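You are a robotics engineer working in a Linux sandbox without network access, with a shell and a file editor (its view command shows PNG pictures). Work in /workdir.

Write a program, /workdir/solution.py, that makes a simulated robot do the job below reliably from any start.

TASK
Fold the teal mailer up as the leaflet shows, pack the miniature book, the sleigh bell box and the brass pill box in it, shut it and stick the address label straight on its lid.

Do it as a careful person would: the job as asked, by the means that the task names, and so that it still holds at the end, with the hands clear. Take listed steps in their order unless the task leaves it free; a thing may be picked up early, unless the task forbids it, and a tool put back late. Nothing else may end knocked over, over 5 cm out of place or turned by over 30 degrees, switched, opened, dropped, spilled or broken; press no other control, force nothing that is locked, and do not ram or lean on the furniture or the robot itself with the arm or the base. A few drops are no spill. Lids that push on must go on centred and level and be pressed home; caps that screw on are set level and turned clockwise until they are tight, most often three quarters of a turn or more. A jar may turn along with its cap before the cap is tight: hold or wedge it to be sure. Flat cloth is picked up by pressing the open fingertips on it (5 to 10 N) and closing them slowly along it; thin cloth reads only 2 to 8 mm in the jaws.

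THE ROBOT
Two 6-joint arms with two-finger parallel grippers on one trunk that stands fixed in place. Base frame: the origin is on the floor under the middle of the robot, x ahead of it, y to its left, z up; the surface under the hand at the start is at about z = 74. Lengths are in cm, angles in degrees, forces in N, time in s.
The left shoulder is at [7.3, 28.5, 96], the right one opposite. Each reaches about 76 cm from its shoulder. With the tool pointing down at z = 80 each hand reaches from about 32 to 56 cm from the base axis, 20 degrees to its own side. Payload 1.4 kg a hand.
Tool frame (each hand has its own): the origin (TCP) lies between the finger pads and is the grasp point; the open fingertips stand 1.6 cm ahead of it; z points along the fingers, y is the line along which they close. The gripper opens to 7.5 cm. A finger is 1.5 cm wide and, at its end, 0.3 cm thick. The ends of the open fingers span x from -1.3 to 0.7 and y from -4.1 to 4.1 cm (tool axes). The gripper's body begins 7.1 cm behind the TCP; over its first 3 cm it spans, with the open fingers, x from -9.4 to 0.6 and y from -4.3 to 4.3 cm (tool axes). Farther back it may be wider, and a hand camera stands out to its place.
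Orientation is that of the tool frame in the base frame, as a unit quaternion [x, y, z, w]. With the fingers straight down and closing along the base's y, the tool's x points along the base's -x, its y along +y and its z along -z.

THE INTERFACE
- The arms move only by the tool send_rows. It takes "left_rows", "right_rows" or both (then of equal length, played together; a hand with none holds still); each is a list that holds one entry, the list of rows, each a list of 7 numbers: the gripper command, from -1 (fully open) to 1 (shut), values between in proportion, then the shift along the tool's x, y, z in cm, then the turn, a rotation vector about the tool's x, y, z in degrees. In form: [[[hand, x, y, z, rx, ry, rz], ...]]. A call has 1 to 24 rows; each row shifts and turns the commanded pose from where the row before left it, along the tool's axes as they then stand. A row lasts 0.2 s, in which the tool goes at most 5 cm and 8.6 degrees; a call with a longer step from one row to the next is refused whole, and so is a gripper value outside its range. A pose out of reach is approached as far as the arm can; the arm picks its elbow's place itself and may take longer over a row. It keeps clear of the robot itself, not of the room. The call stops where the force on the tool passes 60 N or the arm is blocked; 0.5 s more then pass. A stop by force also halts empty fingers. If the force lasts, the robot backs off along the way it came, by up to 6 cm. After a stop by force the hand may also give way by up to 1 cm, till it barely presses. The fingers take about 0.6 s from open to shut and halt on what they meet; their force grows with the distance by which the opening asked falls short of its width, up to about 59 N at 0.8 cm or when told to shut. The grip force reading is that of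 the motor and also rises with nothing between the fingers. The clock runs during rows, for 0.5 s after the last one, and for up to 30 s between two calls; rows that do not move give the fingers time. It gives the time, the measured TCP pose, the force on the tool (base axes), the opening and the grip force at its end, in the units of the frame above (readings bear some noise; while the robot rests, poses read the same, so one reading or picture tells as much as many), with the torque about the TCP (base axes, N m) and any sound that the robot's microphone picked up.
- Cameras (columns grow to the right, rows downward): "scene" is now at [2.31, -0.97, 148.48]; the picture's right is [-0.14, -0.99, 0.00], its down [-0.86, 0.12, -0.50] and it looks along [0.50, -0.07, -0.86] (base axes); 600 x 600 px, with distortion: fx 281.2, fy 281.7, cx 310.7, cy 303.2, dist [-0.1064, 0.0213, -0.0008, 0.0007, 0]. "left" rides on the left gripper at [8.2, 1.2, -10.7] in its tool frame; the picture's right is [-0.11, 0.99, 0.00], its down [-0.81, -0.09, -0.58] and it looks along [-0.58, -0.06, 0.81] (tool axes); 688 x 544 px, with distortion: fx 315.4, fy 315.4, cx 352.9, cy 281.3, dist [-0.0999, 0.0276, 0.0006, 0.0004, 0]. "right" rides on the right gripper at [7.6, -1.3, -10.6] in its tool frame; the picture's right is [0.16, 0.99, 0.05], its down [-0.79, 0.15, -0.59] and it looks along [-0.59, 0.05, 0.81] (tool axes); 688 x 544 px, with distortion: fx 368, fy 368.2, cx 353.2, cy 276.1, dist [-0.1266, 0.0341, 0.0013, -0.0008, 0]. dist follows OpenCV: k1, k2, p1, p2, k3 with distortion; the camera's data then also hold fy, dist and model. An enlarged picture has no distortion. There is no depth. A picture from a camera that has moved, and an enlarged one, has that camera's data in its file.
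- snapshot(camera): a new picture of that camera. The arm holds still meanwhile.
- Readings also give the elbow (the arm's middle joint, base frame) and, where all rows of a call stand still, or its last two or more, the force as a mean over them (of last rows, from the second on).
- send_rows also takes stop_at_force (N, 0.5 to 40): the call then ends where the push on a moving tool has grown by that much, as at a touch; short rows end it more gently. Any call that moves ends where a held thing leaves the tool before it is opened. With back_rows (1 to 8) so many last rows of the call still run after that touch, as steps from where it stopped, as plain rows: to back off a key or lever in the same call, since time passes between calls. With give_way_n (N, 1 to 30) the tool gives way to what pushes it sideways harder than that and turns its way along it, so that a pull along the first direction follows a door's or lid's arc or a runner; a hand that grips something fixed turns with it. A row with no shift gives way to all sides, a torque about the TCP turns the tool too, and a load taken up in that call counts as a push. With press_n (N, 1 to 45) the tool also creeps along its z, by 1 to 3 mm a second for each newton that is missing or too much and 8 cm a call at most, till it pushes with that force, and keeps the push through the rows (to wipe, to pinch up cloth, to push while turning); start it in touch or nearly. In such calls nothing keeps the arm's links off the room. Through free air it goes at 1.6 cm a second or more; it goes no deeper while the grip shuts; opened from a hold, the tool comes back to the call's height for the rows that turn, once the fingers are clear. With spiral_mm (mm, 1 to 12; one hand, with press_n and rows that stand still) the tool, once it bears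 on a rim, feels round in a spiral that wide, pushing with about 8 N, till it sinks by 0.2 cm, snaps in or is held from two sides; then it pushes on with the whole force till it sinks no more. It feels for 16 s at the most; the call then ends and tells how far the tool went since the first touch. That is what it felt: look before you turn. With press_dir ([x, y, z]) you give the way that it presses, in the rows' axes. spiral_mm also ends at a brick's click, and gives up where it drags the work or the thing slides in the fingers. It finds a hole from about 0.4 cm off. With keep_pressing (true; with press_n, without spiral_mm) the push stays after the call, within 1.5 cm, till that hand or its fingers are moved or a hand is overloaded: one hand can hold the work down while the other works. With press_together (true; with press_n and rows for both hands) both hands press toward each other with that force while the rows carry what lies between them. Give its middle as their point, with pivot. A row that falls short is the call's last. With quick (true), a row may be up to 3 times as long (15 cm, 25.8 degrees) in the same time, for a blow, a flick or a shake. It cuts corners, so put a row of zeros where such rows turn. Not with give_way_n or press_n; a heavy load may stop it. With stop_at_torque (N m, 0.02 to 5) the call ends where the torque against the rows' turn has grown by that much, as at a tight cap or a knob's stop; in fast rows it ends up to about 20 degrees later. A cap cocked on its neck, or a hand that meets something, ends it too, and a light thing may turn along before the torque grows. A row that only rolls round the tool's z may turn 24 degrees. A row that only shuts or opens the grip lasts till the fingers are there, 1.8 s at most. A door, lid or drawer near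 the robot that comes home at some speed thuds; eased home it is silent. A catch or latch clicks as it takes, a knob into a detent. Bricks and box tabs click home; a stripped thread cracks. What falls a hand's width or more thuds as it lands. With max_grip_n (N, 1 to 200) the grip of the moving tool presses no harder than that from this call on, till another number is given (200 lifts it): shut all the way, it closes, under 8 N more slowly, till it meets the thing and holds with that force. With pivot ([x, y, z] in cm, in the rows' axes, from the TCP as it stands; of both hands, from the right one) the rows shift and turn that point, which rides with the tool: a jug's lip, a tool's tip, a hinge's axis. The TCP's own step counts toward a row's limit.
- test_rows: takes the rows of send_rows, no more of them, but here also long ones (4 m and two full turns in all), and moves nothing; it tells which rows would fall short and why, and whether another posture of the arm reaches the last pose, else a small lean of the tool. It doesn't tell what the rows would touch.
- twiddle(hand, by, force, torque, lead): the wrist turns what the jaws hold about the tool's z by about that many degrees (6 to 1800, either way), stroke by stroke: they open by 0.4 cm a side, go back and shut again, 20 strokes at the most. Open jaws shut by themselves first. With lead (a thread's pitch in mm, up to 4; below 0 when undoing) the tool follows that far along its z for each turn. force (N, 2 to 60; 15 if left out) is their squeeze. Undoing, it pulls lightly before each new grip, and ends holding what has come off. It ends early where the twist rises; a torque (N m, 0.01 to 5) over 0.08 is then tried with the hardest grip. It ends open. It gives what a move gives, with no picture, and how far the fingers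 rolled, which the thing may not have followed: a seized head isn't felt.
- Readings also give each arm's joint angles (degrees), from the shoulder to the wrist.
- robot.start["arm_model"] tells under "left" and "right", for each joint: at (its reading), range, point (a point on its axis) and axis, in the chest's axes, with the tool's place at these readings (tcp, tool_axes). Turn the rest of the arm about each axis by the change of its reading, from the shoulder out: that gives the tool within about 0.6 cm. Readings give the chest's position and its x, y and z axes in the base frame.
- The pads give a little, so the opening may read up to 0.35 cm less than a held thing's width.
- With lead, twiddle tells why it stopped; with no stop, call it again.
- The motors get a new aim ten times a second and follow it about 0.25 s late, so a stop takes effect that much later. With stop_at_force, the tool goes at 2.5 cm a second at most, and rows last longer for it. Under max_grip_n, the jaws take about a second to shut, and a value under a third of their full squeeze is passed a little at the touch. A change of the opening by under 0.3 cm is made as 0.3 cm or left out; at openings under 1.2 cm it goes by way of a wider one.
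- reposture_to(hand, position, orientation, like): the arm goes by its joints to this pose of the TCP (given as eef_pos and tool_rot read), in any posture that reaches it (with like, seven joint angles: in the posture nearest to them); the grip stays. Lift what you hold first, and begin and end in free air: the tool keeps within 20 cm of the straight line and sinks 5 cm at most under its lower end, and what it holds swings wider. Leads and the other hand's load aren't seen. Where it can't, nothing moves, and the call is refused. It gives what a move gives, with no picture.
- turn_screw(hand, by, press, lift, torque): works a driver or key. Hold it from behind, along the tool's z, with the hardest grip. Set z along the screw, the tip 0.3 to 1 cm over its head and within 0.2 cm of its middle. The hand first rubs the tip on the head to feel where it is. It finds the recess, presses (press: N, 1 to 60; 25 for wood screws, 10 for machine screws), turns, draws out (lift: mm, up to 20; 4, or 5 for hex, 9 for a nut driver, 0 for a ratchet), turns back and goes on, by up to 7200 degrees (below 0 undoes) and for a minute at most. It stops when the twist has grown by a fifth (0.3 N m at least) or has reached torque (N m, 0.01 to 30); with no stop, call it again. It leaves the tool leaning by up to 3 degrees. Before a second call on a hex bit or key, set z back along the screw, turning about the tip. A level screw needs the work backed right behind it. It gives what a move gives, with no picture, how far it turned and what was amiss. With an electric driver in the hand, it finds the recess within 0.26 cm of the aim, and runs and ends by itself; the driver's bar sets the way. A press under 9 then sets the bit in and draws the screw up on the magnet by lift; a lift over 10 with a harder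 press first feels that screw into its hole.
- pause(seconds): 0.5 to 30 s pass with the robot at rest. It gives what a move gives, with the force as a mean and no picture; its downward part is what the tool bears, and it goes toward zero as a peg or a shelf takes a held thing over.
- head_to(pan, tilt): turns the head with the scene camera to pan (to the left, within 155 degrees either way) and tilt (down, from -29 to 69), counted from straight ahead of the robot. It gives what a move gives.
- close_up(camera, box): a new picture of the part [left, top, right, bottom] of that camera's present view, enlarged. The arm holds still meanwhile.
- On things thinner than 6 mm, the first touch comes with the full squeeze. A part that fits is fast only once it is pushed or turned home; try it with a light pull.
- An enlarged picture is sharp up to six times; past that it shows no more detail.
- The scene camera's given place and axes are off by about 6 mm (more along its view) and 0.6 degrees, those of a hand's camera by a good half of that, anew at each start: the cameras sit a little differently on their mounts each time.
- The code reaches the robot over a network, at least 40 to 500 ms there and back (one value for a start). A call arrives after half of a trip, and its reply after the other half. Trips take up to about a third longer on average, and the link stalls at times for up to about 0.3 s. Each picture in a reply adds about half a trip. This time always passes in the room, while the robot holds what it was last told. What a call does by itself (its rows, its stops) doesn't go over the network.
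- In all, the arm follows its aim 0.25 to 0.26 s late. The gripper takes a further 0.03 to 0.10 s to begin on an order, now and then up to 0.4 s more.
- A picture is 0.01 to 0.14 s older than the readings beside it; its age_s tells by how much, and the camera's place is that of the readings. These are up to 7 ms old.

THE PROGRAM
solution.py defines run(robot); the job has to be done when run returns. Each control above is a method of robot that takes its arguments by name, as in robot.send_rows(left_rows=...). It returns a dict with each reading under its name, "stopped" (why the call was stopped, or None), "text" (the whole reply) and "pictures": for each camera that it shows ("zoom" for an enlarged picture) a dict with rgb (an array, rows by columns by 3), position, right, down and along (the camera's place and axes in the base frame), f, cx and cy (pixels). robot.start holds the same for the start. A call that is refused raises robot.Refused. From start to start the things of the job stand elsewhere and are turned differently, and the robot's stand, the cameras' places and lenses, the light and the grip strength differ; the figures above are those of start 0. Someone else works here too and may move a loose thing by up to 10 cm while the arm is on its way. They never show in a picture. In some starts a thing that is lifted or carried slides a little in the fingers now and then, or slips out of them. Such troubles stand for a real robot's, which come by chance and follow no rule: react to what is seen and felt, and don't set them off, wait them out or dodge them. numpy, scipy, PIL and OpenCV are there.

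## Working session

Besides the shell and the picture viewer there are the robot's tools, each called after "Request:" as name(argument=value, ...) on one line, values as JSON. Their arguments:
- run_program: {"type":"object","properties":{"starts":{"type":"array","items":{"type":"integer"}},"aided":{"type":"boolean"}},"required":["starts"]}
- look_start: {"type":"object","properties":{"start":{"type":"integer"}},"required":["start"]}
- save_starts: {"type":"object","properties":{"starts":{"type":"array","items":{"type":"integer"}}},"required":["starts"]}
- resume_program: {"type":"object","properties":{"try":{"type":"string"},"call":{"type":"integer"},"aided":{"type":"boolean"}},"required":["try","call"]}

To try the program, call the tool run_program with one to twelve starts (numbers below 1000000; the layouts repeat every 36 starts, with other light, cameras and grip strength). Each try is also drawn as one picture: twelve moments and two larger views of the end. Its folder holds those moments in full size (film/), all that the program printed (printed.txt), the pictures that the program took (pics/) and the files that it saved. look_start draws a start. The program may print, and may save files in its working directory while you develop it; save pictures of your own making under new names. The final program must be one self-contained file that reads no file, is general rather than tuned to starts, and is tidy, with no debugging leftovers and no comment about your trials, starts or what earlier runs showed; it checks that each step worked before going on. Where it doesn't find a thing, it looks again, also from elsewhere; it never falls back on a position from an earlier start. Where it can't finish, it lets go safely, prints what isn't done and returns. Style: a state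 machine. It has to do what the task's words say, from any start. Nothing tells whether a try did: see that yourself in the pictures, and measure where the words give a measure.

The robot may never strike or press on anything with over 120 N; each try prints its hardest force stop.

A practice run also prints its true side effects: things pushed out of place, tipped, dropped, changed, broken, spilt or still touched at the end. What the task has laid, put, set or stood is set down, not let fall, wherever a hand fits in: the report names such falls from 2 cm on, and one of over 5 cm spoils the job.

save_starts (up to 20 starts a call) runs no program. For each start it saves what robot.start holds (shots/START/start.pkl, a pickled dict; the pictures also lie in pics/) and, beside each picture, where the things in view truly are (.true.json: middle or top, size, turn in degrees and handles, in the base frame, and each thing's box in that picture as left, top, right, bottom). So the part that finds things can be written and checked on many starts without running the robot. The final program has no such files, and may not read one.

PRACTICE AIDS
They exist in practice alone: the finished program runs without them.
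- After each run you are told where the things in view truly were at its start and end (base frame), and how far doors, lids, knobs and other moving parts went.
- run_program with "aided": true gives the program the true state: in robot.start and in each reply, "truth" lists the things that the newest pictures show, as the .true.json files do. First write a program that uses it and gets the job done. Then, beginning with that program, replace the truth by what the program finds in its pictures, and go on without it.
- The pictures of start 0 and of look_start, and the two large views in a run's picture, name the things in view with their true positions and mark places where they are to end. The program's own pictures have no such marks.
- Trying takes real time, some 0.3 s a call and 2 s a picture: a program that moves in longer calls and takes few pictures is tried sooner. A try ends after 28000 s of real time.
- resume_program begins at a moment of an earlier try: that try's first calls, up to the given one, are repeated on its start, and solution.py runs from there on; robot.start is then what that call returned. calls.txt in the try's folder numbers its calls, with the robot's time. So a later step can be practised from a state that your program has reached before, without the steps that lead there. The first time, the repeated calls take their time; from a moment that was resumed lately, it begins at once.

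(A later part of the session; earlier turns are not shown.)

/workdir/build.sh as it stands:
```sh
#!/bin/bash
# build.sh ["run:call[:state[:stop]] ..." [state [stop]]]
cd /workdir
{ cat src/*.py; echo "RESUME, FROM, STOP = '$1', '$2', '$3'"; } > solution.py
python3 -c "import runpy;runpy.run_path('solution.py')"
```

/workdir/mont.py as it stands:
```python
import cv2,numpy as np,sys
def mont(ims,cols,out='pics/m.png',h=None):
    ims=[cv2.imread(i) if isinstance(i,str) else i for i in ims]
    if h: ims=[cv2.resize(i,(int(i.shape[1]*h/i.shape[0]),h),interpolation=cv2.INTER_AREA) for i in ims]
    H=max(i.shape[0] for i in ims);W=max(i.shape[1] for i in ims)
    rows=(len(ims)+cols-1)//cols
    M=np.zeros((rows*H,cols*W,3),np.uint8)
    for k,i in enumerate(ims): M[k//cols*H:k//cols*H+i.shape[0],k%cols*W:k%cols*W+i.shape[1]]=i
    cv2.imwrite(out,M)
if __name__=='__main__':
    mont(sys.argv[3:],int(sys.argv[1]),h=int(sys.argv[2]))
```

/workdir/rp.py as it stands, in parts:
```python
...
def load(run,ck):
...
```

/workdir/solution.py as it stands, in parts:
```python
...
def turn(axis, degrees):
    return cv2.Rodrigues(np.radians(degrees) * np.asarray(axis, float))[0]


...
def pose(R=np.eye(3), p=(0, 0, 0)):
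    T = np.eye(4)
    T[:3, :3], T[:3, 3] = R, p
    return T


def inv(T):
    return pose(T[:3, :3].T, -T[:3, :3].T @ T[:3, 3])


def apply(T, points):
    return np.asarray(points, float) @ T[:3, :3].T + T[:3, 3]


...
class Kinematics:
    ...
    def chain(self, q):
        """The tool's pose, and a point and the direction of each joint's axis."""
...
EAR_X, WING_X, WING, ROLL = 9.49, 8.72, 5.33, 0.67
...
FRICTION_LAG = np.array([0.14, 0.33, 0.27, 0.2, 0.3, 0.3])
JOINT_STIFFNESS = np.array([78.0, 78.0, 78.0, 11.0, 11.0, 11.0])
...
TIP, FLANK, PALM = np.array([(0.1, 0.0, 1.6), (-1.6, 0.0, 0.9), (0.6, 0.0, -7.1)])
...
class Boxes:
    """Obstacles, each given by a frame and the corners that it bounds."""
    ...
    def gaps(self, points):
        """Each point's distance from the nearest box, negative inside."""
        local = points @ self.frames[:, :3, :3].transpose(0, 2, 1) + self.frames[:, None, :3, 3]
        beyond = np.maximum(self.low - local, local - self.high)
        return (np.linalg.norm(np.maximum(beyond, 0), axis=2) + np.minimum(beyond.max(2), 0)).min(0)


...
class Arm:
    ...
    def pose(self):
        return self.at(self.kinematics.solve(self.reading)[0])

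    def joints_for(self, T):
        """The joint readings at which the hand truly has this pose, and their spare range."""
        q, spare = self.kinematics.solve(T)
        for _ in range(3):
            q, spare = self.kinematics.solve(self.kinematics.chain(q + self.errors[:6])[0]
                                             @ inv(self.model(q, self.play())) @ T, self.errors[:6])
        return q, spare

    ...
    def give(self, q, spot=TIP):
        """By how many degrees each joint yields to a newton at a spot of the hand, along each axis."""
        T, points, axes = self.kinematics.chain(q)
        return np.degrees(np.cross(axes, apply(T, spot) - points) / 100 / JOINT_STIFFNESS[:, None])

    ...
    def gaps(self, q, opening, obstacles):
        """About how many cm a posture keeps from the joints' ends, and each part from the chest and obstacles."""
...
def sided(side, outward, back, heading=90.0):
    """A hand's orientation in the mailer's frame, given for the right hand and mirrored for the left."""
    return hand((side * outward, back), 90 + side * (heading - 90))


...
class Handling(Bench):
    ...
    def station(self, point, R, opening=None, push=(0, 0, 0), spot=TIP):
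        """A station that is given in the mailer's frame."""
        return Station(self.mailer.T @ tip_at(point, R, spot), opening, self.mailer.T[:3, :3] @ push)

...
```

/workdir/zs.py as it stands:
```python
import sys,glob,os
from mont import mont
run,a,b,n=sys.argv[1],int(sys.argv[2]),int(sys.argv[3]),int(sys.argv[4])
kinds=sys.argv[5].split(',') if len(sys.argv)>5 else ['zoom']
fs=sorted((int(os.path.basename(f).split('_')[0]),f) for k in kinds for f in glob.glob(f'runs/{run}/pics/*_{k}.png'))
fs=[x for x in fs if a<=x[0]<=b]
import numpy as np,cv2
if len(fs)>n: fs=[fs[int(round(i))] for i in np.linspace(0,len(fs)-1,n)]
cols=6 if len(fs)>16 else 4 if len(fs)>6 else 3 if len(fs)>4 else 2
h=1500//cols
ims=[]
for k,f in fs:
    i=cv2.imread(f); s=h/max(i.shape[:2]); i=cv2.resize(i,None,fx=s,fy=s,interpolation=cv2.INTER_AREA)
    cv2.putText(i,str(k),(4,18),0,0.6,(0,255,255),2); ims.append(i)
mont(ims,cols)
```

View /workdir/pics/m.png

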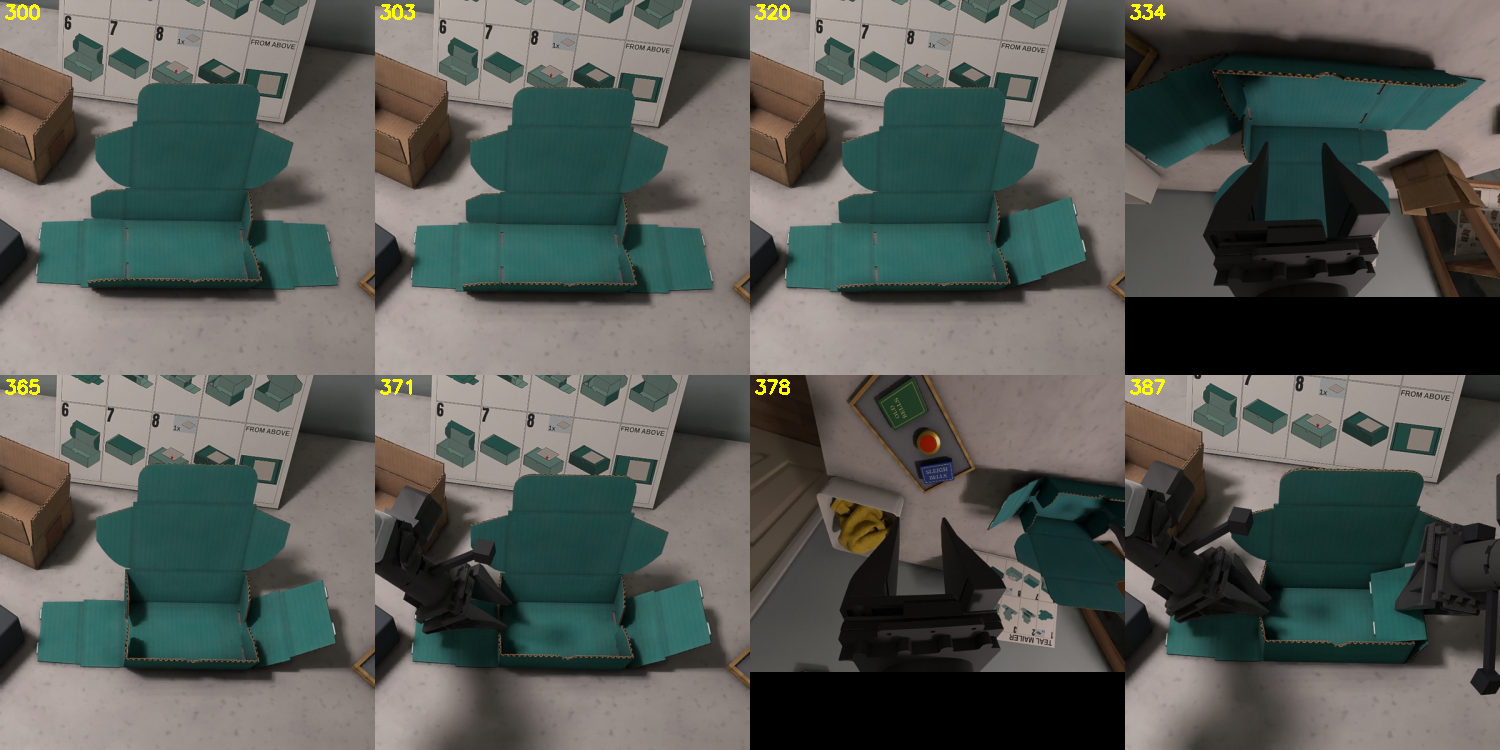

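```bash
cd /workdir; cat rp.py; cat src/b_arm.py | sed -n 1,52p; ls runs/118_start34/ck*; grep -l "force on the tool" runs/1[1-3]*/printed.txt | while read f; do echo $f; grep "force on the tool" $f | cut -c1-170; done
```

```text
"""rp.py run ck action : replay from a checkpoint with a perfect robot; prints nearest arm joints to the carton"""
import sys,types,numpy as np,traceback
S=types.ModuleType('S'); sys.modules['S']=S; exec(compile(open('/workdir/solution.py').read(),'solution.py','exec'),S.__dict__)
from S import *
def load(run,ck):
    class R:
        Refused=ValueError
    st,j=restore(f'runs/{run}/ck{int(ck):03d}.pkl',R()); S.JOB=j; S.log=lambda *a:print('  log',*a)
    def follow(tracks,bearing=None,**k):
        for arm,tr in tracks.items():
            best=None
            for T,o,p in tr:
                T=arm.within_reach(T); q=arm.joints_for(T)[0]; Tm,P,A=arm.kinematics.chain(q+arm.errors[:6])
                P=apply(arm.at(q)@inv(Tm),P)
                g=Boxes([j.fixtures['carton']]).gaps(np.vstack([P[2:5],P[4]-5*A[4]]))
                if best is None or g.min()<best[0].min(): best=g,P[2:5].round(1).tolist(),q.round(), np.linalg.norm(arm.at(q)[:3,3]-Tm[:3,3])
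                arm.aim,arm.grip,arm.push=T,o,np.array(p,float); arm.reading=arm.kinematics.chain(q)[0]; arm.opening=max(o,.26)
            if best[0].min()<9: print([f.name for f in traceback.extract_stack() if f.filename=='solution.py'][-2:],arm.name,len(tr),*best)
    j.rig.follow=follow; j.rig.wait=lambda *a:None; j.rig.anchor=lambda a:None
    for f in ('look','feel','sight'): setattr(j,f,lambda *a,**k:None)
    j.peek=lambda t,*a:print('  peek',t)
    return j
if __name__=='__main__':
    j=load(*sys.argv[1:3]); eval('j.'+sys.argv[3])


# ---- Kinematics ------------------------------------------------------------------------------------------------------

DOWN = np.diag([-1.0, 1.0, -1.0])


class Kinematics:
    """One arm's chain (a swivel, three pitch joints, a side tilt, a roll), sized from the robot's model."""

    def __init__(self, start, hand):
        model = start["arm_model"][hand]
        used = [i for i, (low, high) in enumerate(model["range"]) if high > low]
        points = np.array(model["point"])[used] + start["chest position"]
        at, tilt_axis = np.array(model["at"])[used], unit(model["axis"][used[4]])
        self.range = np.array(model["range"])[used]
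        self.range[4] -= self.range[4].mean()
        self.base = np.r_[points[0, :2], points[1, 2]]
        wrist = points[4] + tilt_axis * ((points[3] - points[4]) @ tilt_axis)
        self.lengths = np.linalg.norm(np.diff([self.base, *points[1:4], wrist], axis=0), axis=1)
        self.crook = np.degrees(np.arccos(unit(points[3] - points[2])[2])) - at[1] - at[2]
        self.wrist = np.array(model["tool_axes"]) @ (wrist - model["tcp"] - start["chest position"])

    def chain(self, q):
        """The tool's pose, and a point and the direction of each joint's axis."""
        swivel = turn(Z, q[0])
        pitches = np.radians([90, q[1], q[1] + q[2] + self.crook, q[1] + q[2] + q[3]])
        links = self.lengths[:, None] * (np.outer(np.sin(pitches), swivel[:, 0]) + np.outer(np.cos(pitches), Z))
        joints = self.base + np.cumsum(links, axis=0)
        R = swivel @ turn(Y, q[1] + q[2] + q[3]) @ turn(X, q[4])
        axes = np.array([Z, swivel[:, 1], swivel[:, 1], swivel[:, 1], R[:, 0], R[:, 2]])
        R = R @ turn(Z, q[5])
        return pose(R, joints[3] - R @ self.wrist), np.array([self.base, *joints, joints[3]]), axes

    def solve(self, T, zeros=0.0):
        """Joint angles for a pose, and their least distance from a joint's end (negative out of reach)."""
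        wrist = apply(T, self.wrist) - self.base
        swivel = math.degrees(math.atan2(wrist[1], wrist[0]))
        R = turn(Z, -swivel) @ T[:3, :3]
        pitch = math.pi - math.atan2(R[0, 2], -R[2, 2])
        tilt = -math.asin(max(-1.0, min(1.0, R[1, 2])))
        roll = math.atan2(R[1, 0], R[1, 1])
        offset, upper, fore, neck = self.lengths
        out = math.hypot(wrist[0], wrist[1]) - offset - neck * math.sin(pitch)
        up = wrist[2] - neck * math.cos(pitch)
        stretch = (out * out + up * up - upper * upper - fore * fore) / (2 * upper * fore)
        elbow = math.acos(max(-1.0, min(1.0, stretch)))
        shoulder = math.atan2(out, up) - math.atan2(fore * math.sin(elbow), upper + fore * math.cos(elbow))
        elbow -= math.radians(self.crook)
        q = np.r_[swivel, np.degrees([shoulder, elbow, pitch - shoulder - elbow, tilt, roll])] - zeros
        spare = min((q - self.range[:, 0]).min(), (self.range[:, 1] - q).min(), 200 * (1 - abs(stretch)))
        return q, spare
runs/118_start34/ck007.pkl
runs/118_start34/ck009.pkl
runs/118_start34/ck042.pkl
runs/118_start34/ck075.pkl
runs/118_start34/ck128.pkl
runs/118_start34/ck156.pkl
runs/118_start34/ck179.pkl
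runs/118_start34/ck199.pkl
runs/118_start34/ck235.pkl
runs/118_start34/ck271.pkl
runs/118_start34/ck306.pkl
runs/118_start34/ck317.pkl
runs/118_start34/ck337.pkl
runs/118_start34/ck380.pkl
runs/118_start34/ck382.pkl
runs/118_start34/ck393.pkl
runs/118_start34/ck410.pkl
runs/118_start34/ck445.pkl
runs/118_start34/ck455.pkl
runs/118_start34/ck482.pkl
runs/118_start34/ck505.pkl
runs/118_start34/ck528.pkl
runs/118_start34/ck530.pkl
runs/118_start34/ck555.pkl
runs/118_start34/ck580.pkl
runs/118_start34/ck600.pkl
runs/118_start34/ck608.pkl
runs/118_start34/ck649.pkl
runs/118_start34/ck668.pkl
runs/118_start34/ck684.pkl
runs/118_start34/ck699.pkl
runs/118_start34/ck717.pkl
runs/116_start26/printed.txt
Trouble trying to roll the right side over: a move was cut short (stopped in row 5 (right hand): the force on the tool passed its limit at 60 N (the readings are from aft
runs/118_start26/printed.txt
Trouble trying to roll the right side over: a move was cut short (stopped in row 2 (right hand): the force on the tool passed its limit at 83 N (the readings are from aft
runs/120_start137/printed.txt
Trouble trying to roll the right side over: a move was cut short (stopped in row 4 (left hand): the force on the tool passed its limit at 80 N (the readings are from afte
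runs/133_start250/printed.txt
Trouble trying to roll the right side over: a move was cut short (stopped in row 8 (right hand): the force on the tool passed its limit at 60 N (the readings are from aft
```

```bash
cd /workdir; cp solution.py sol_133_check.py; cmp sol_133.py sol_133_check.py; rm sol_133_check.py; ./build.sh; cat > t.py <<'E'
from rp import *
j=load('118_start34',337)
print(j.rig.right.kinematics.range.T)
for s in (1,-1):
  arm=j.arms[s]
  for x in (39,41,43):
    for y in ((-16,-12,-6,0,10) if s>0 else (-18,0,6)):
        j.mailer.T=pose(turn(Z,-90),(x,y,j.table))
        st=j.station((EAR_X*s,-3.3,6.16),sided(s,0,-46),.9,-27*Z,PALM)
        q,sp=arm.joints_for(st.pose)
        T,P,A=arm.kinematics.chain(q)
        J=np.c_[np.cross(A,T[:3,3]-P)/100,A]
        tau=np.radians(FRICTION_LAG)*JOINT_STIFFNESS
        M=np.linalg.inv(J)[:3]*tau
        worst=max(np.linalg.norm(M@np.array(sg)) for sg in product((-1,1),repeat=6))
        qc=q+arm.give(q,PALM)@st.push
        Tc=arm.kinematics.chain(qc)[0]
        Jp=np.cross(A,apply(T,PALM)-P)/100
        C=Jp.T@np.diag(1/JOINT_STIFFNESS)@Jp
        K6=np.linalg.inv(np.c_[Jp,A].T@np.diag(1/JOINT_STIFFNESS)@np.c_[Jp,A])
        print(s,x,y,q.round(),round(sp),'cmd',(qc-q).round(),'fric',round(worst),'Kz N/cm',(np.linalg.inv(C)[:,2]/100).round(),(K6[:3,2]/100).round(),'gaps',arm.gaps(q,1,Boxes([j.fixtures['tray']]))[:7].round(1))
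E
python3 t.py
```

```text
[[-148.  -88.    2.  -88.  -88. -118.]
 [ 173.  118.  175.   88.   88.  118.]]
1 39 -16 [ 10.  27. 148. -39.   7.   5.] 27 cmd [ 0.  6.  3. 12. -1.  0.] fric 3 Kz N/cm [-11.  -1.  19.] [-6. -0. 22.] gaps [ 9.  15.9 11.1 13.3  9.3 16.3  8.7]
1 39 -12 [ 18.  27. 145. -37.  13.  11.] 30 cmd [ 0.  6.  3. 11. -1.  0.] fric 3 Kz N/cm [-10.  -2.  17.] [-5. -1. 20.] gaps [ 9.8 15.4 11.5 13.3  9.3 17.8  8.7]
1 39 -6 [ 28.  30. 139. -30.  20.  19.] 36 cmd [ 0.  6.  4. 11. -2.  0.] fric 3 Kz N/cm [-8. -2. 14.] [-5. -2. 16.] gaps [12.  12.8 12.5 13.4 10.1 17.7  8.7]
1 39 0 [ 37.  33. 130. -21.  26.  26.] 45 cmd [ 0.  7.  4. 10. -2.  0.] fric 3 Kz N/cm [-6. -3. 11.] [-4. -2. 12.] gaps [15.1 10.3 13.2 13.4 11.3 17.5  8.7]
1 39 10 [ 48.  42. 109.  -5.  32.  37.] 56 cmd [ 0.  8.  5.  9. -3.  0.] fric 3 Kz N/cm [-3. -3.  7.] [-3. -3.  7.] gaps [18.6  6.7 14.3 13.6  9.2 17.2  8.7]
1 41 -16 [  9.  29. 143. -37.   7.   4.] 32 cmd [ 0.  6.  4. 12. -1.  0.] fric 3 Kz N/cm [-10.  -1.  16.] [-5. -1. 18.] gaps [10.6 15.9 13.1 13.2 10.4 16.5 10.5]
1 41 -12 [ 16.  30. 141. -34.  12.  10.] 34 cmd [ 0.  6.  4. 11. -1.  0.] fric 3 Kz N/cm [-9. -1. 15.] [-5. -1. 17.] gaps [11.4 15.7 13.4 15.2 10.4 19.5 10.7]
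1 41 -6 [ 27.  32. 135. -28.  19.  18.] 40 cmd [ 0.  7.  4. 11. -2.  0.] fric 3 Kz N/cm [-7. -2. 13.] [-5. -2. 14.] gaps [13.5 13.3 13.9 15.3 11.2 19.5 10.7]
1 41 0 [ 35.  35. 126. -20.  24.  25.] 49 cmd [ 0.  7.  4. 10. -2.  0.] fric 3 Kz N/cm [-6. -3. 10.] [-4. -2. 11.] gaps [16.4 10.9 14.6 15.3 12.5 19.4 10.7]
1 41 10 [ 46.  44. 105.  -4.  31.  35.] 57 cmd [ 0.  8.  5.  9. -3.  0.] fric 4 Kz N/cm [-3. -2.  6.] [-3. -3.  7.] gaps [19.   7.4 15.7 15.5 10.6 19.1 10.7]
1 43 -16 [  8.  31. 138. -34.   6.   4.] 37 cmd [ 0.  6.  4. 12. -1.  0.] fric 3 Kz N/cm [-9. -1. 14.] [-5. -1. 16.] gaps [12.2 15.9 14.7 13.3 11.6 16.9  9.7]
1 43 -12 [ 15.  32. 136. -32.  11.   9.] 39 cmd [ 0.  7.  4. 12. -1.  0.] fric 3 Kz N/cm [-8. -1. 13.] [-5. -1. 14.] gaps [13.  15.6 14.9 16.3 11.6 19.8 12.7]
1 43 -6 [ 25.  34. 130. -26.  18.  16.] 45 cmd [ 0.  7.  4. 11. -2.  0.] fric 3 Kz N/cm [-7. -2. 11.] [-5. -2. 12.] gaps [15.  13.8 15.4 17.2 12.3 21.4 12.7]
1 43 0 [ 33.  37. 121. -19.  23.  23.] 54 cmd [ 0.  7.  4. 10. -2.  0.] fric 3 Kz N/cm [-5. -2.  9.] [-4. -2.  9.] gaps [17.9 11.5 16.1 17.2 13.7 21.3 12.7]
1 43 10 [ 44.  46. 101.  -3.  30.  33.] 58 cmd [ 0.  9.  5.  9. -3.  0.] fric 4 Kz N/cm [-3. -2.  6.] [-3. -3.  6.] gaps [19.3  8.2 17.1 17.4 12.  21.  12.7]
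-1 39 -18 [-58.  49.  91.   5. -39. -48.] 49 cmd [ 0.  9.  5. 10.  4.  1.] fric 4 Kz N/cm [-2.  3.  5.] [-2.  2.  5.] gaps [16.5  3.2 12.8 12.   7.4 15.1  8.4]
-1 39 0 [-41.  29. 135. -28. -29. -30.] 40 cmd [ 0.  7.  4. 12.  2.  0.] fric 3 Kz N/cm [-7.  4. 11.] [-4.  2. 13.] gaps [13.4  9.7 12.  12.   9.6 16.1  8.9]
-1 39 6 [-31.  25. 144. -37. -23. -22.] 31 cmd [ 0.  6.  4. 13.  2.  0.] fric 3 Kz N/cm [-10.   4.  15.] [-5.  2. 19.] gaps [10.2 12.2 11.3 12.1  8.9 16.5  9.1]
-1 41 -18 [-56.  51.  88.   5. -38. -45.] 50 cmd [ 0. 10.  6. 10.  3.  1.] fric 4 Kz N/cm [-2.  3.  4.] [-2.  2.  5.] gaps [16.8  4.1 14.6 13.8  8.8 17.  10.5]
-1 41 0 [-39.  31. 131. -27. -28. -28.] 44 cmd [ 0.  7.  4. 13.  2.  0.] fric 3 Kz N/cm [-7.  3. 10.] [-4.  2. 12.] gaps [14.7 10.1 13.5 13.8 10.7 17.9 10.9]
-1 41 6 [-30.  27. 140. -35. -22. -21.] 35 cmd [ 0.  6.  4. 13.  2.  0.] fric 3 Kz N/cm [-9.  3. 13.] [-5.  2. 16.] gaps [11.6 12.6 12.9 13.9  9.9 18.2 11.1]
-1 43 -18 [-54.  53.  84.   6. -37. -43.] 51 cmd [ 0. 10.  6. 11.  3.  1.] fric 4 Kz N/cm [-2.  2.  4.] [-2.  2.  5.] gaps [17.1  4.9 16.4 15.6 10.2 19.  12.5]
-1 43 0 [-37.  33. 127. -26. -26. -27.] 48 cmd [ 0.  7.  5. 13.  2.  0.] fric 3 Kz N/cm [-6.  3.  9.] [-4.  2. 11.] gaps [16.  10.6 14.8 15.7 11.9 19.8 12.9]
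-1 43 6 [-28.  29. 136. -33. -21. -19.] 39 cmd [ 0.  7.  4. 13.  2.  0.] fric 3 Kz N/cm [-8.  3. 12.] [-5.  2. 14.] gaps [13.  13.  14.2 15.7 10.9 20.1 13.1]
```

```bash
cd /workdir; cat src/i_lid.py; ls runs/133_start217/pics | grep png | tail -48 | tr '\n' ' '
```

```text
# ---- Shutting the lid ------------------------------------------------------------------------------------------------

class Closing(Packing):
    """Folds the lid's wings and tuck flap and shuts the lid with all three inside."""

    def pin_wall(self, s):
        """Holds the box down by the top of a side wall, clear of the lid's wing."""
        if self.arms[s].push[2] >= 0:
            self.pin(self.arms[s], (9.3 * s, -2, HIGH + CARD), sided(s, 35, -19, 61))

    def fold_wing(self, s):
        """Bends a wing of the upright lid square in a grip, then pushes it on until it will stay so."""
        arm, wing = self.arms[s], ("wing", s)

        def facing(first, azimuth):
            return turn(Z, -s * azimuth) @ sided(s, np.interp(azimuth, (25, 65), (first, 55)), 0, 180)

        def merit(first):
            stations = [backed(self.station(crease.at(angle, 2.6), facing(first, angle)), distance)
                        for angle in (5, 20, 35) for distance in (0, 4)]
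            return min(2.5, *(arm.room(station.pose, fixtures) for station in stations)) + 0.02 * first

        def gripping(angle, opening=0.0):
            return self.station(crease.at(angle, 2.6), facing(lean, angle), opening)

        def on(angle, gap=0.0, force=0.0):
            R = facing(lean, np.interp(angle, (50, 160), (20, 70)))
            return self.station(crease.at(angle, 4.4, -0.5 - gap), R, 0.0, force * crease.out(angle + 90))

        self.look({"lid": (-20, 50), wing: (-20, 130)})
        if self.mailer.angles[wing] > 90:
            return True
        crease, fixtures = Crease(wing, self.mailer.angles, 17.9), Boxes(self.fixtures.values())
        lean = max((55, 50, 45, 40), key=merit)
        log('wing lean', lean, merit(lean) - 0.02 * lean)
        self.pin_wall(-s)
        if self.mailer.angles[wing] < 40:
            self.swing({arm: backed(gripping(5, 3.0), 7)})
            self.work(arm, [gripping(5, 3.0)], 6)
            if self.shut(arm, [gripping(5)], 30) < 0.1:
                raise Trouble("the fingers miss the lid's wing")
            self.work(arm, [gripping(angle) for angle in range(15, 96, 10)], 5)
            self.work(arm, [gripping(70), gripping(60, 2.5), gripping(60, 2.5), backed(gripping(60, 2.5), 6)], 6)
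        else:
            self.swing({arm: backed(on(35, 1), 4)})
        self.work(arm, [backed(on(35, 1), 4), on(35, 1), on(50)], 8)
        self.work(arm, [on(angle, force=np.interp(angle, (60, 160), (0.5, 2.5)))
                        for angle in np.linspace(65, 165, 7)], 4)
        self.peek('over', arm)
        self.rig.wait(3)
        self.work(arm, [on(angle) for angle in (140, 110, 80)] + [backed(on(70), 6)], 7)
        self.mailer.angles[wing] = 95
        self.withdraw(s, -s)
        self.look({"lid": (-20, 50), wing: (0, 130)})
        return self.mailer.angles[wing] > 86

    def fold_tuck(self):
        """Grips the tuck flap of the upright lid and bends it forward."""
        arm = self.rig.right

        def gripping(lid, tuck, opening=0.0):
            place = folded({**self.mailer.angles, "lid": lid, "tuck": tuck})["tuck"]
            return self.station(apply(place, (3.0, TUCK_Y + 2.8, CARD / 2)),
                                place[:3, :3] @ pointing(turn(Z, -15) @ Y, -X), opening)

        self.look({"tuck": (-10, 110)})
        lid, tuck = self.mailer.angles["lid"], self.mailer.angles["tuck"] + 10
        if tuck > 50:
            return True
        self.pin_wall(-1)
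        self.swing({arm: backed(gripping(lid, tuck, OPEN), 6)})
        self.work(arm, [gripping(lid, tuck, OPEN)], 6)
        if self.shut(arm, [gripping(lid, tuck)], 35) < 0.1:
            raise Trouble("the fingers miss the tuck flap")
        self.work(arm, [gripping(lid - 0.13 * angle, angle) for angle in np.linspace(tuck + 10, 95, 9)], 5)
        self.peek('bent', arm)
        self.rig.wait(2)
        loosed = gripping(lid, 55, 3.0)
        self.work(arm, [gripping(lid - 7, 75), gripping(lid, 55), loosed, loosed, backed(loosed, 7)], 6)
        self.mailer.angles["tuck"] = 52
        self.withdraw(1)
        self.look({"tuck": (-10, 110)})
        return self.mailer.angles["tuck"] > 35

    def lower_lid(self):
        """Pulls the lid forward from behind, so that it rests part way down."""
        arm, crease = self.rig.right, Crease("lid", self.mailer.angles, np.clip(self.mailer.T[1, 3] - 4, -6, 2))

        def on(angle, force=0.0):
            push = force * crease.out(angle + 90)
            return self.station(crease.at(angle, 9.6, -0.15), sided(1, 28, -8), 0.0, push, TIP_CORNER * [1, 0, 1])

        start = self.mailer.angles["lid"] - 8
        self.pin_wall(-1)
        self.swing({arm: raised(on(start), 6)})
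        self.work(arm, [on(start)], 6)
        self.work(arm, [on(angle, 2.5) for angle in np.linspace(start + 12, 68, 6)], 3)
        self.peek('lowered', arm)
        self.work(arm, [on(50), on(35), raised(on(30), 6)], 6)
        self.mailer.angles["lid"] = 35
        self.withdraw(1)
        self.look({"lid": (0, 38)})
        return self.mailer.angles["lid"] > 22

    def close_lid(self):
        """Curls the tuck flap under, leads it down behind the front wall and presses the lid shut."""
        arm = self.rig.right

        def astride(lid, tuck, force=0.0):
            """One fingertip on the tuck flap, the other just over the lid."""
            places = folded({**self.mailer.angles, "lid": lid, "tuck": tuck})
            rear = apply(places["lid"], (-4.5, TUCK_Y - 2.2, -0.3))
            front = apply(places["tuck"], (-4.5, TUCK_Y + 3.6, 0))
            slope = math.degrees(math.atan2(rear[2] - front[2], rear[1] - front[1]))
            R, opening = turn(X, max(slope, 0)) @ sided(1, 28, 0, 180), np.linalg.norm(rear - front)
            push = force * places["tuck"][:3, :3] @ (0, 0.4, 1)
            return self.station(front, R, opening, push, fingertip(R, -Y, opening))

        def pressing(lid, lean, opening, force):
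            R = turn(X, lean) @ sided(1, 28, 0, 180)
            point = apply(folded({**self.mailer.angles, "lid": lid})["lid"], (-4.5, TUCK_Y - 2.2, 0))
            return self.station(point, R, opening, -force * Z, fingertip(R, Y, opening))

        lid, tuck = self.mailer.angles["lid"], self.mailer.angles["tuck"]
        self.pin_wall(-1)
        self.swing({arm: raised(astride(lid, tuck), 5)})
        self.work(arm, [raised(astride(lid, tuck), 1)], 5)
        self.work(arm, [astride(lid, tuck), astride(52, tuck + 5, 1.3)], 3)
        curling = [(53, angle, force) for angle, force in np.linspace((tuck + 15, 2.2), (112, 4), 5)]
        entering = [(55, 113, 3.8), (62, 113, 3.5), (68, 111, 3), (71, 108, 2.5),
                    (72, 108, 2), (74, 106, 1.5), (76, 105, 1)]
        inside = astride(68, 109).pose[2, 3]
        self.steer(arm, [astride(*step) for step in curling + entering], 2, inside)
        if arm.pose()[2, 3] > inside + 1.2 + 0.3 * self.attempt:
            self.work(arm, [astride(53, 108, 2), astride(48, 65), raised(astride(48, 60), 5)], 3)
            self.mailer.angles.update({"lid": 36, "tuck": 62})
            self.withdraw(1)
            self.look()
            return False
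        shutting = [(74, 42, 4.0, 3), (77, 30, 4.5, 3.5), (82, 15, 5, 4), (90, 8, 5, 5)]
        self.steer(arm, [pressing(*step) for step in shutting], 1.5)
        self.work(arm, [pressing(93, 8, 5, 9)], 2)
        self.peek('shut', arm)
        holder, outward = self.rig.left, -self.mailer.T[:3, 0]
        shifts = Z, 1.5 * Z + 3 * outward, 4 * Z + 6 * outward
        self.rig.move({holder: [pose(p=shift) @ holder.aim for shift in shifts]}, 4)
        self.rig.wait(2)
        self.rig.move({arm: [raised(pressing(90, 8, 5, 0), 6)]}, 5)
        self.mailer.angles.update({"lid": 90, "tuck": 90, ("wing", 1): 92, ("wing", -1): 92})
        self.withdraw(-1)
        return self.is_shut()

    def is_shut(self):
        """Sights along the top of the box from its side: no teal may show above the walls."""
        arm = self.rig.right
        self.swing({arm: self.station((13.5, -2, 5), sided(1, 45, 0, 180), OPEN)})
        self.rig.wait()
        picture = self.rig.picture(arm)
        spots = apply(self.mailer.T, block((WING_X,), np.linspace(-4, 0, 9), (HIGH + CARD + 0.9,)))
        teal = sample(teal_of(picture), picture.project(spots)[None])[..., 1] > 0.22
        log('teal above', teal.mean(), truth_text())
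        self.withdraw(1)
        if teal.mean() > 0.3:
            self.mailer.angles["tuck"] = 60
        self.look({"lid": (20, 62)} if teal.mean() > 0.3 else {})
        return teal.mean() <= 0.3
523_zoom.png 524_zoom.png 525_zoom.png 526_zoom.png 527_scene.png 530_right.png 542_zoom.png 543_zoom.png 544_zoom.png 545_zoom.png 547_zoom.png 549_left.png 568_zoom.png 569_zoom.png 571_zoom.png 573_right.png 592_zoom.png 593_zoom.png 595_zoom.png 597_left.png 611_zoom.png 617_zoom.png 642_right.png 644_zoom.png 646_zoom.png 648_left.png 679_right.png 682_zoom.png 683_scene.png 684_zoom.png 685_zoom.png 686_scene.png 705_zoom.png 706_zoom.png 707_zoom.png 708_scene.png 711_left.png 720_left.png 721_zoom.png 722_zoom.png 732_zoom.png 733_zoom.png 734_zoom.png 735_zoom.png 745_zoom.png 746_zoom.png 749_right.png 751_zoom.png 
```

```bash
cd /workdir; python3 zs.py 133_start217 590 683 12 zoom,right,left
```

```text
(no output)
```

View /workdir/pics/m.png

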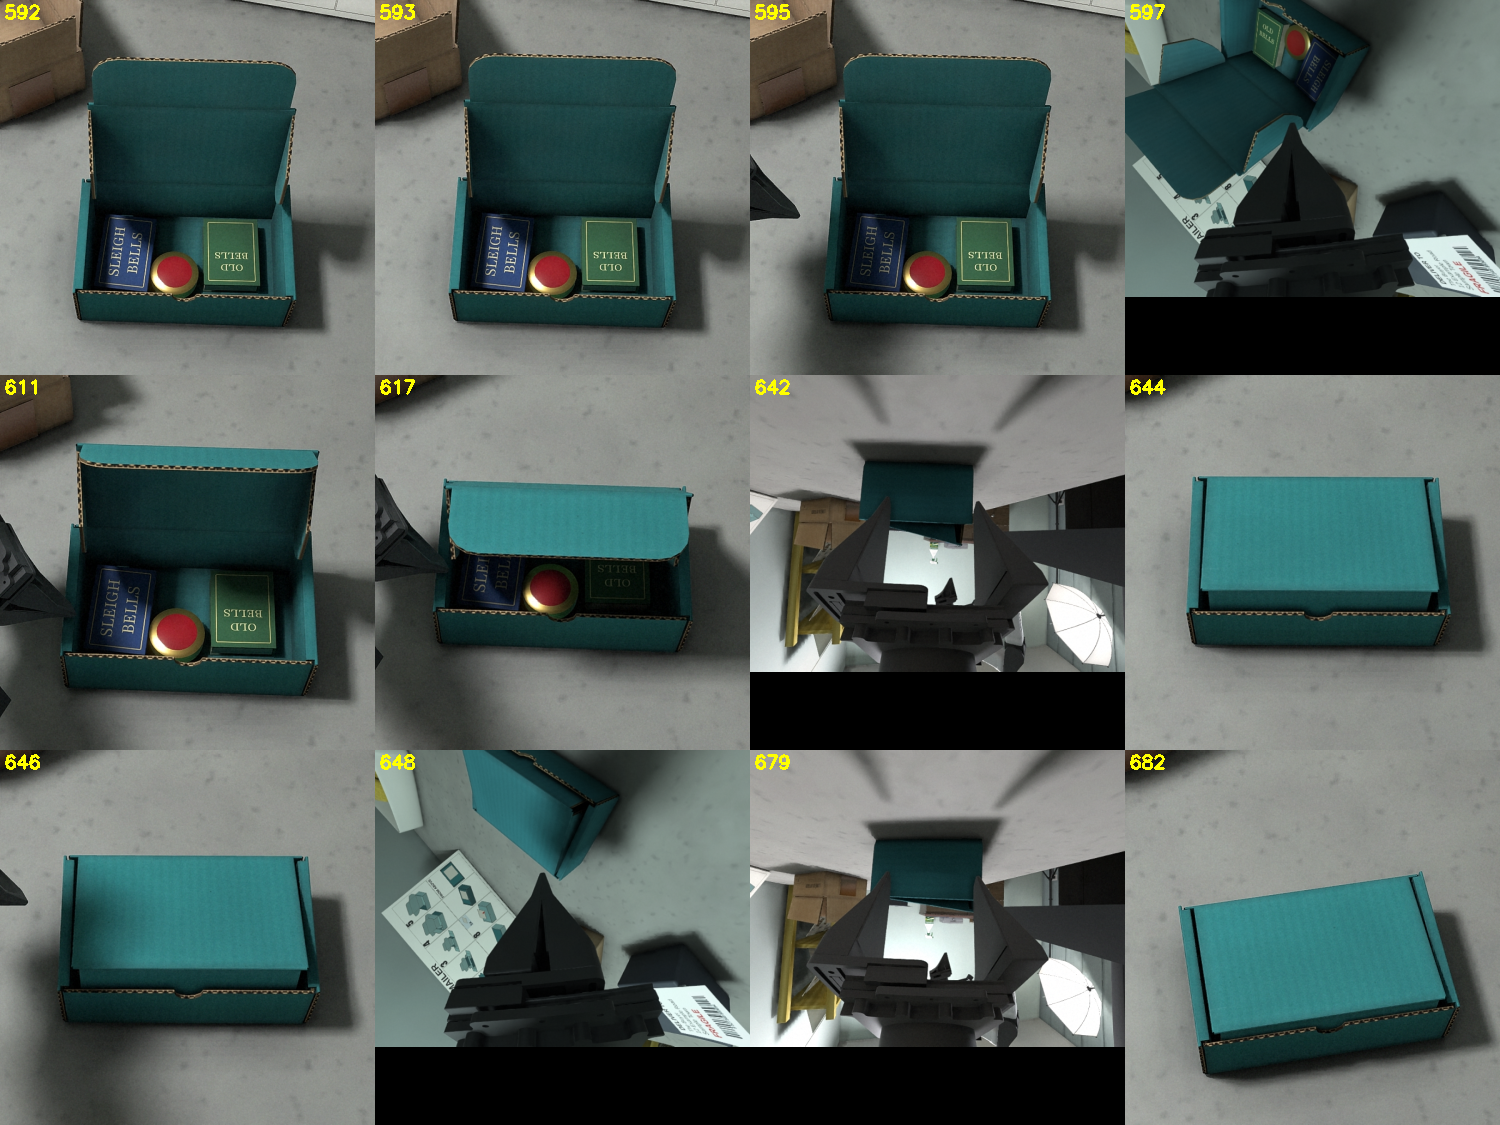

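```bash
cd /workdir; cat src/h_pack.py; grep -n "Thing(\|WING_X\|^WING\|^HALF\|EAR_X =\|wing" src/c_model.py src/e_vision.py | cut -c1-200; python3 - <<'E'
import glob,os,cv2,numpy as np
from mont import mont
ims=[]
for d in sorted(glob.glob('runs/133_start*')+glob.glob('runs/127_start*')):
    fs=sorted((int(os.path.basename(f).split('_')[0]),f) for f in glob.glob(d+'/pics/*.png'))
    # last scene + right picture pair of packing
    ks=[k for k in range(len(fs)-3) if fs[k][1].endswith('scene.png') and fs[k+1][1].endswith('right.png') and fs[k][0]>300]
    if not ks: continue
    i=cv2.imread(fs[ks[-1]+3][1]); i=i[300:590,90:510]; i=cv2.resize(i,None,fx=.62,fy=.62,interpolation=cv2.INTER_AREA); cv2.putText(i,d[-3:],(4,18),0,0.6,(0,255,255),2); ims.append(i)
mont(ims,6)
E
```

```text
# ---- Packing ---------------------------------------------------------------------------------------------------------

# Spots in the tool frame: the middle of the camera's view, and where the pads hold a thing.
IN_VIEW = np.array([2.0, 0.0, 8.0])
PADS = TIP - 0.8 * Z


class Packing(Folding):
    """Packs the things in a row: the pill box in the middle, the others on either side of it."""

    pill_radius = 2.3

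    def spot(self, thing):
        """Where the head sees a thing's top, in the box or on the table."""
        top = pose(p=(0, 0, thing.high + 0.5))
        for pan, tilt, middle in ((0, 62, -30), (-15, 55, -35), (0, 62, 10)):
            found = (find_thing(self.overview(), thing, self.mailer.T @ top, 10, 0.15)
                     or find_thing(self.rig.picture(), thing, pose(p=(44, middle, self.table)) @ top, 34, 0.25))
            if found:
                log('at', thing.name, apply(inv(self.mailer.T), found[0][:3, 3])[:2])
                return found[0]
            self.turn_head(pan, tilt)
        raise Trouble(f"the {thing.name} is not to be seen")

    def inspect(self, thing, top):
        """A thing's pose and width as the right hand's camera sees it from above."""
        arm = self.rig.right
        obstacles, sight = self.obstacles(arm), unit(IN_VIEW - arm.camera_at)
        for _ in range(3):
            views = [arm.within_reach(top @ tip_at(0, turn(Z, heading) @ hand((20, 0)), IN_VIEW), IN_VIEW, 10, 60)
                     for heading in (0, 180, 30, 210, -30, 150, 60, 240, -60, 120, 90, -90)]
            view = max(views, key=lambda T: min(arm.room(T, obstacles), 3) - round(10 * T[2, :3] @ sight, 1))
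            self.swing({arm: Station(view, OPEN)})
            self.rig.wait()
            found = find_thing(self.rig.picture(arm), thing, top, 15, 0.08)
            if not found:
                break
            log(thing.name, found[0][:2, 3], rotvec(found[0])[2], found[1], true_of(thing.name))
            if apart(top, found[0])[0] < 3:
                return found
            top = found[0]
        raise Trouble(f"the {thing.name} does not show in the hand's camera")

    def pick(self, thing, top):
        """Grips a thing across its width and lifts it; gives the lean of the hand that holds it."""
        arm, row = self.rig.right, None
        if thing is PILL_BOX:
            row = self.mailer.T[:3, 1] if self.boxed(top) else (self.spot(BOOK) - self.spot(BELL_BOX))[:3, 3]
        top, width = self.inspect(thing, top)
        if thing is PILL_BOX:
            top, width = pose(pointing(Z, row) @ DOWN, top[:3, 3]), 1.57 * width
        obstacles = self.obstacles(arm)

        def grasp(heading, lean, tilt, lift=0.0):
            R = top[:3, :3] @ turn(Z, heading) @ turn(X, tilt) @ hand((-lean, 0))
            return tip_at((*top[:2, 3], self.table + 1.4 + lift), R, PADS)

        def merit(option):
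            room = min(2.5, *(arm.room(grasp(*option, lift), obstacles) for lift in (0, 4)))
            return room + 0.01 * option[1] - 0.08 * abs(option[2]) - 0.001 * apart(arm.aim, grasp(*option))[1]

        option = max(product((0, 180), (28, 20, 10, 0, -10), (0, -5, 5, -10, 10)), key=merit)
        at = partial(grasp, *option)
        self.swing({arm: Station(at(4), min(width + 1.6, OPEN))})
        self.rig.move({arm: [at(1), Station(at(-0.2), None, -1.5 * Z)]}, 3)
        lift = (arm.pose() - at(0))[2, 3]
        self.peek(f'down {option} {merit(option):.1f} {lift:.2f}', arm)
        for height in np.arange(lift, 1.2 + 0.4 * (lift < 1), 0.3):
            if self.shut(arm, [at(height), Station(at(height + 0.1), 0.0)], 10) < width + 0.05 + 0.1 * self.attempt:
                break
            # The tray's rim is in the jaws too, so the next grip is a little higher.
            self.rig.move({arm: [Station(arm.aim, min(width + 1.6, OPEN))] * 4})
        self.rig.move({arm: [at(4)]}, 4)
        if not 3.3 < arm.opening < width + 1:
            raise Trouble(f"the {thing.name} is not in the fingers")
        return option[1]

    def stow(self, thing, side, lean):
        """Carries the held thing into the box and sets it on the floor, in the middle or to one side."""
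        arm, width = self.rig.right, self.rig.right.opening + 0.1
        depth, back = (0.9, 35) if side else (-1.6, 26)
        droop = 0.55 * thing.long * abs(math.sin(math.radians(back - lean)))
        if not side:
            self.pill_radius = width / 2

        def at(out, lift, tilt=14, opening=None, force=0.0, nearer=0.0):
            height = CARD + 0.9 + 0.04 * tilt * abs(side) + lift
            point = side * (self.pill_radius + width / 2 + out), depth - nearer, height
            return self.station(point, turn(Y, -side * tilt) @ sided(1, 0, -back), opening, -force * Z, PADS)

        if not self.boxed(arm.aim):
            beside = self.station((17, -1, 5.5 + droop), sided(1, 0, -back), spot=PADS)
            self.swing({arm: beside}, 10)
            self.rig.move({arm: [raised(beside, 4)]})
        self.rig.move({arm: [at(0.6, HIGH + 1.5 + droop, nearer=1.0)]})
        self.peek('over', arm)
        if arm.opening < 3:
            raise Trouble(f"the {thing.name} slipped from the fingers")
        self.rig.move({arm: [at(0.6, 4 + droop), at(0.6, 1 + droop), at(0.6, 0, force=2), at(0, 0, 8, force=1.5)]}, 3)
        self.peek('set', arm)
        self.rig.move({arm: [at(0, 0, 8, width + 0.6)] * 4 + [at(0, 2.5, 8), at(-0.5, HIGH + 1.5, 8, nearer=0.5),
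                             at(-0.5, HIGH + 4, 8, nearer=depth + 3)]}, 4, max_grip_n=200)

    def boxed(self, T, across=9.0, depth=6.0):
        return (np.abs(apply(inv(self.mailer.T), T[:3, 3])[:2]) < (across, depth)).all()

    def pack(self, thing, side):
        """Packs a thing unless it lies in its place already; tells whether it does so afterwards."""
        limits = (7, 4.5) if self.attempt > 2 else (5.9, 2) if side else (1.2, 3.4)
        self.look()
        top = self.spot(thing)
        if not self.boxed(top, *limits):
            self.stow(thing, side, self.pick(thing, top))
            self.withdraw(1)
            self.look()
            top = self.spot(thing)
        return self.boxed(top, *limits)
src/c_model.py:7:HALF_LONG, HALF_WIDE, HIGH = 9.82, 5.9, 6.31
src/c_model.py:8:EAR_X, WING_X, WING, ROLL = 9.49, 8.72, 5.33, 0.67
src/c_model.py:26:    wing = [(WING_X, 12.47), (9.55, 12.6), (10.4, 12.97), (11.2, 13.55), (12.1, 14.45), (13.05, 15.7),
src/c_model.py:27:            (14.05, 17.27), (14.05, 21.1), (WING_X, 22.95)]
src/c_model.py:33:        "lid": ("back", (0, LID_Y), Y, across([(WING_X, LID_Y), (WING_X, TUCK_Y)])),
src/c_model.py:44:        panels["wing", s] = ("lid", (s * WING_X, 0), s * X, mirrored(wing, s))
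src/e_vision.py:341:PILL_BOX = Thing("pill box", Colour(0, 20, 0.55), 3.0, 3.0, 1.7)
src/e_vision.py:342:BOOK = Thing("book", Colour(112, 38, 0.22), 6.8, 5.0, 1.6)
src/e_vision.py:343:BELL_BOX = Thing("sleigh bell box", Colour(228, 24, 0.4), 7.5, 4.8, 2.0)
```

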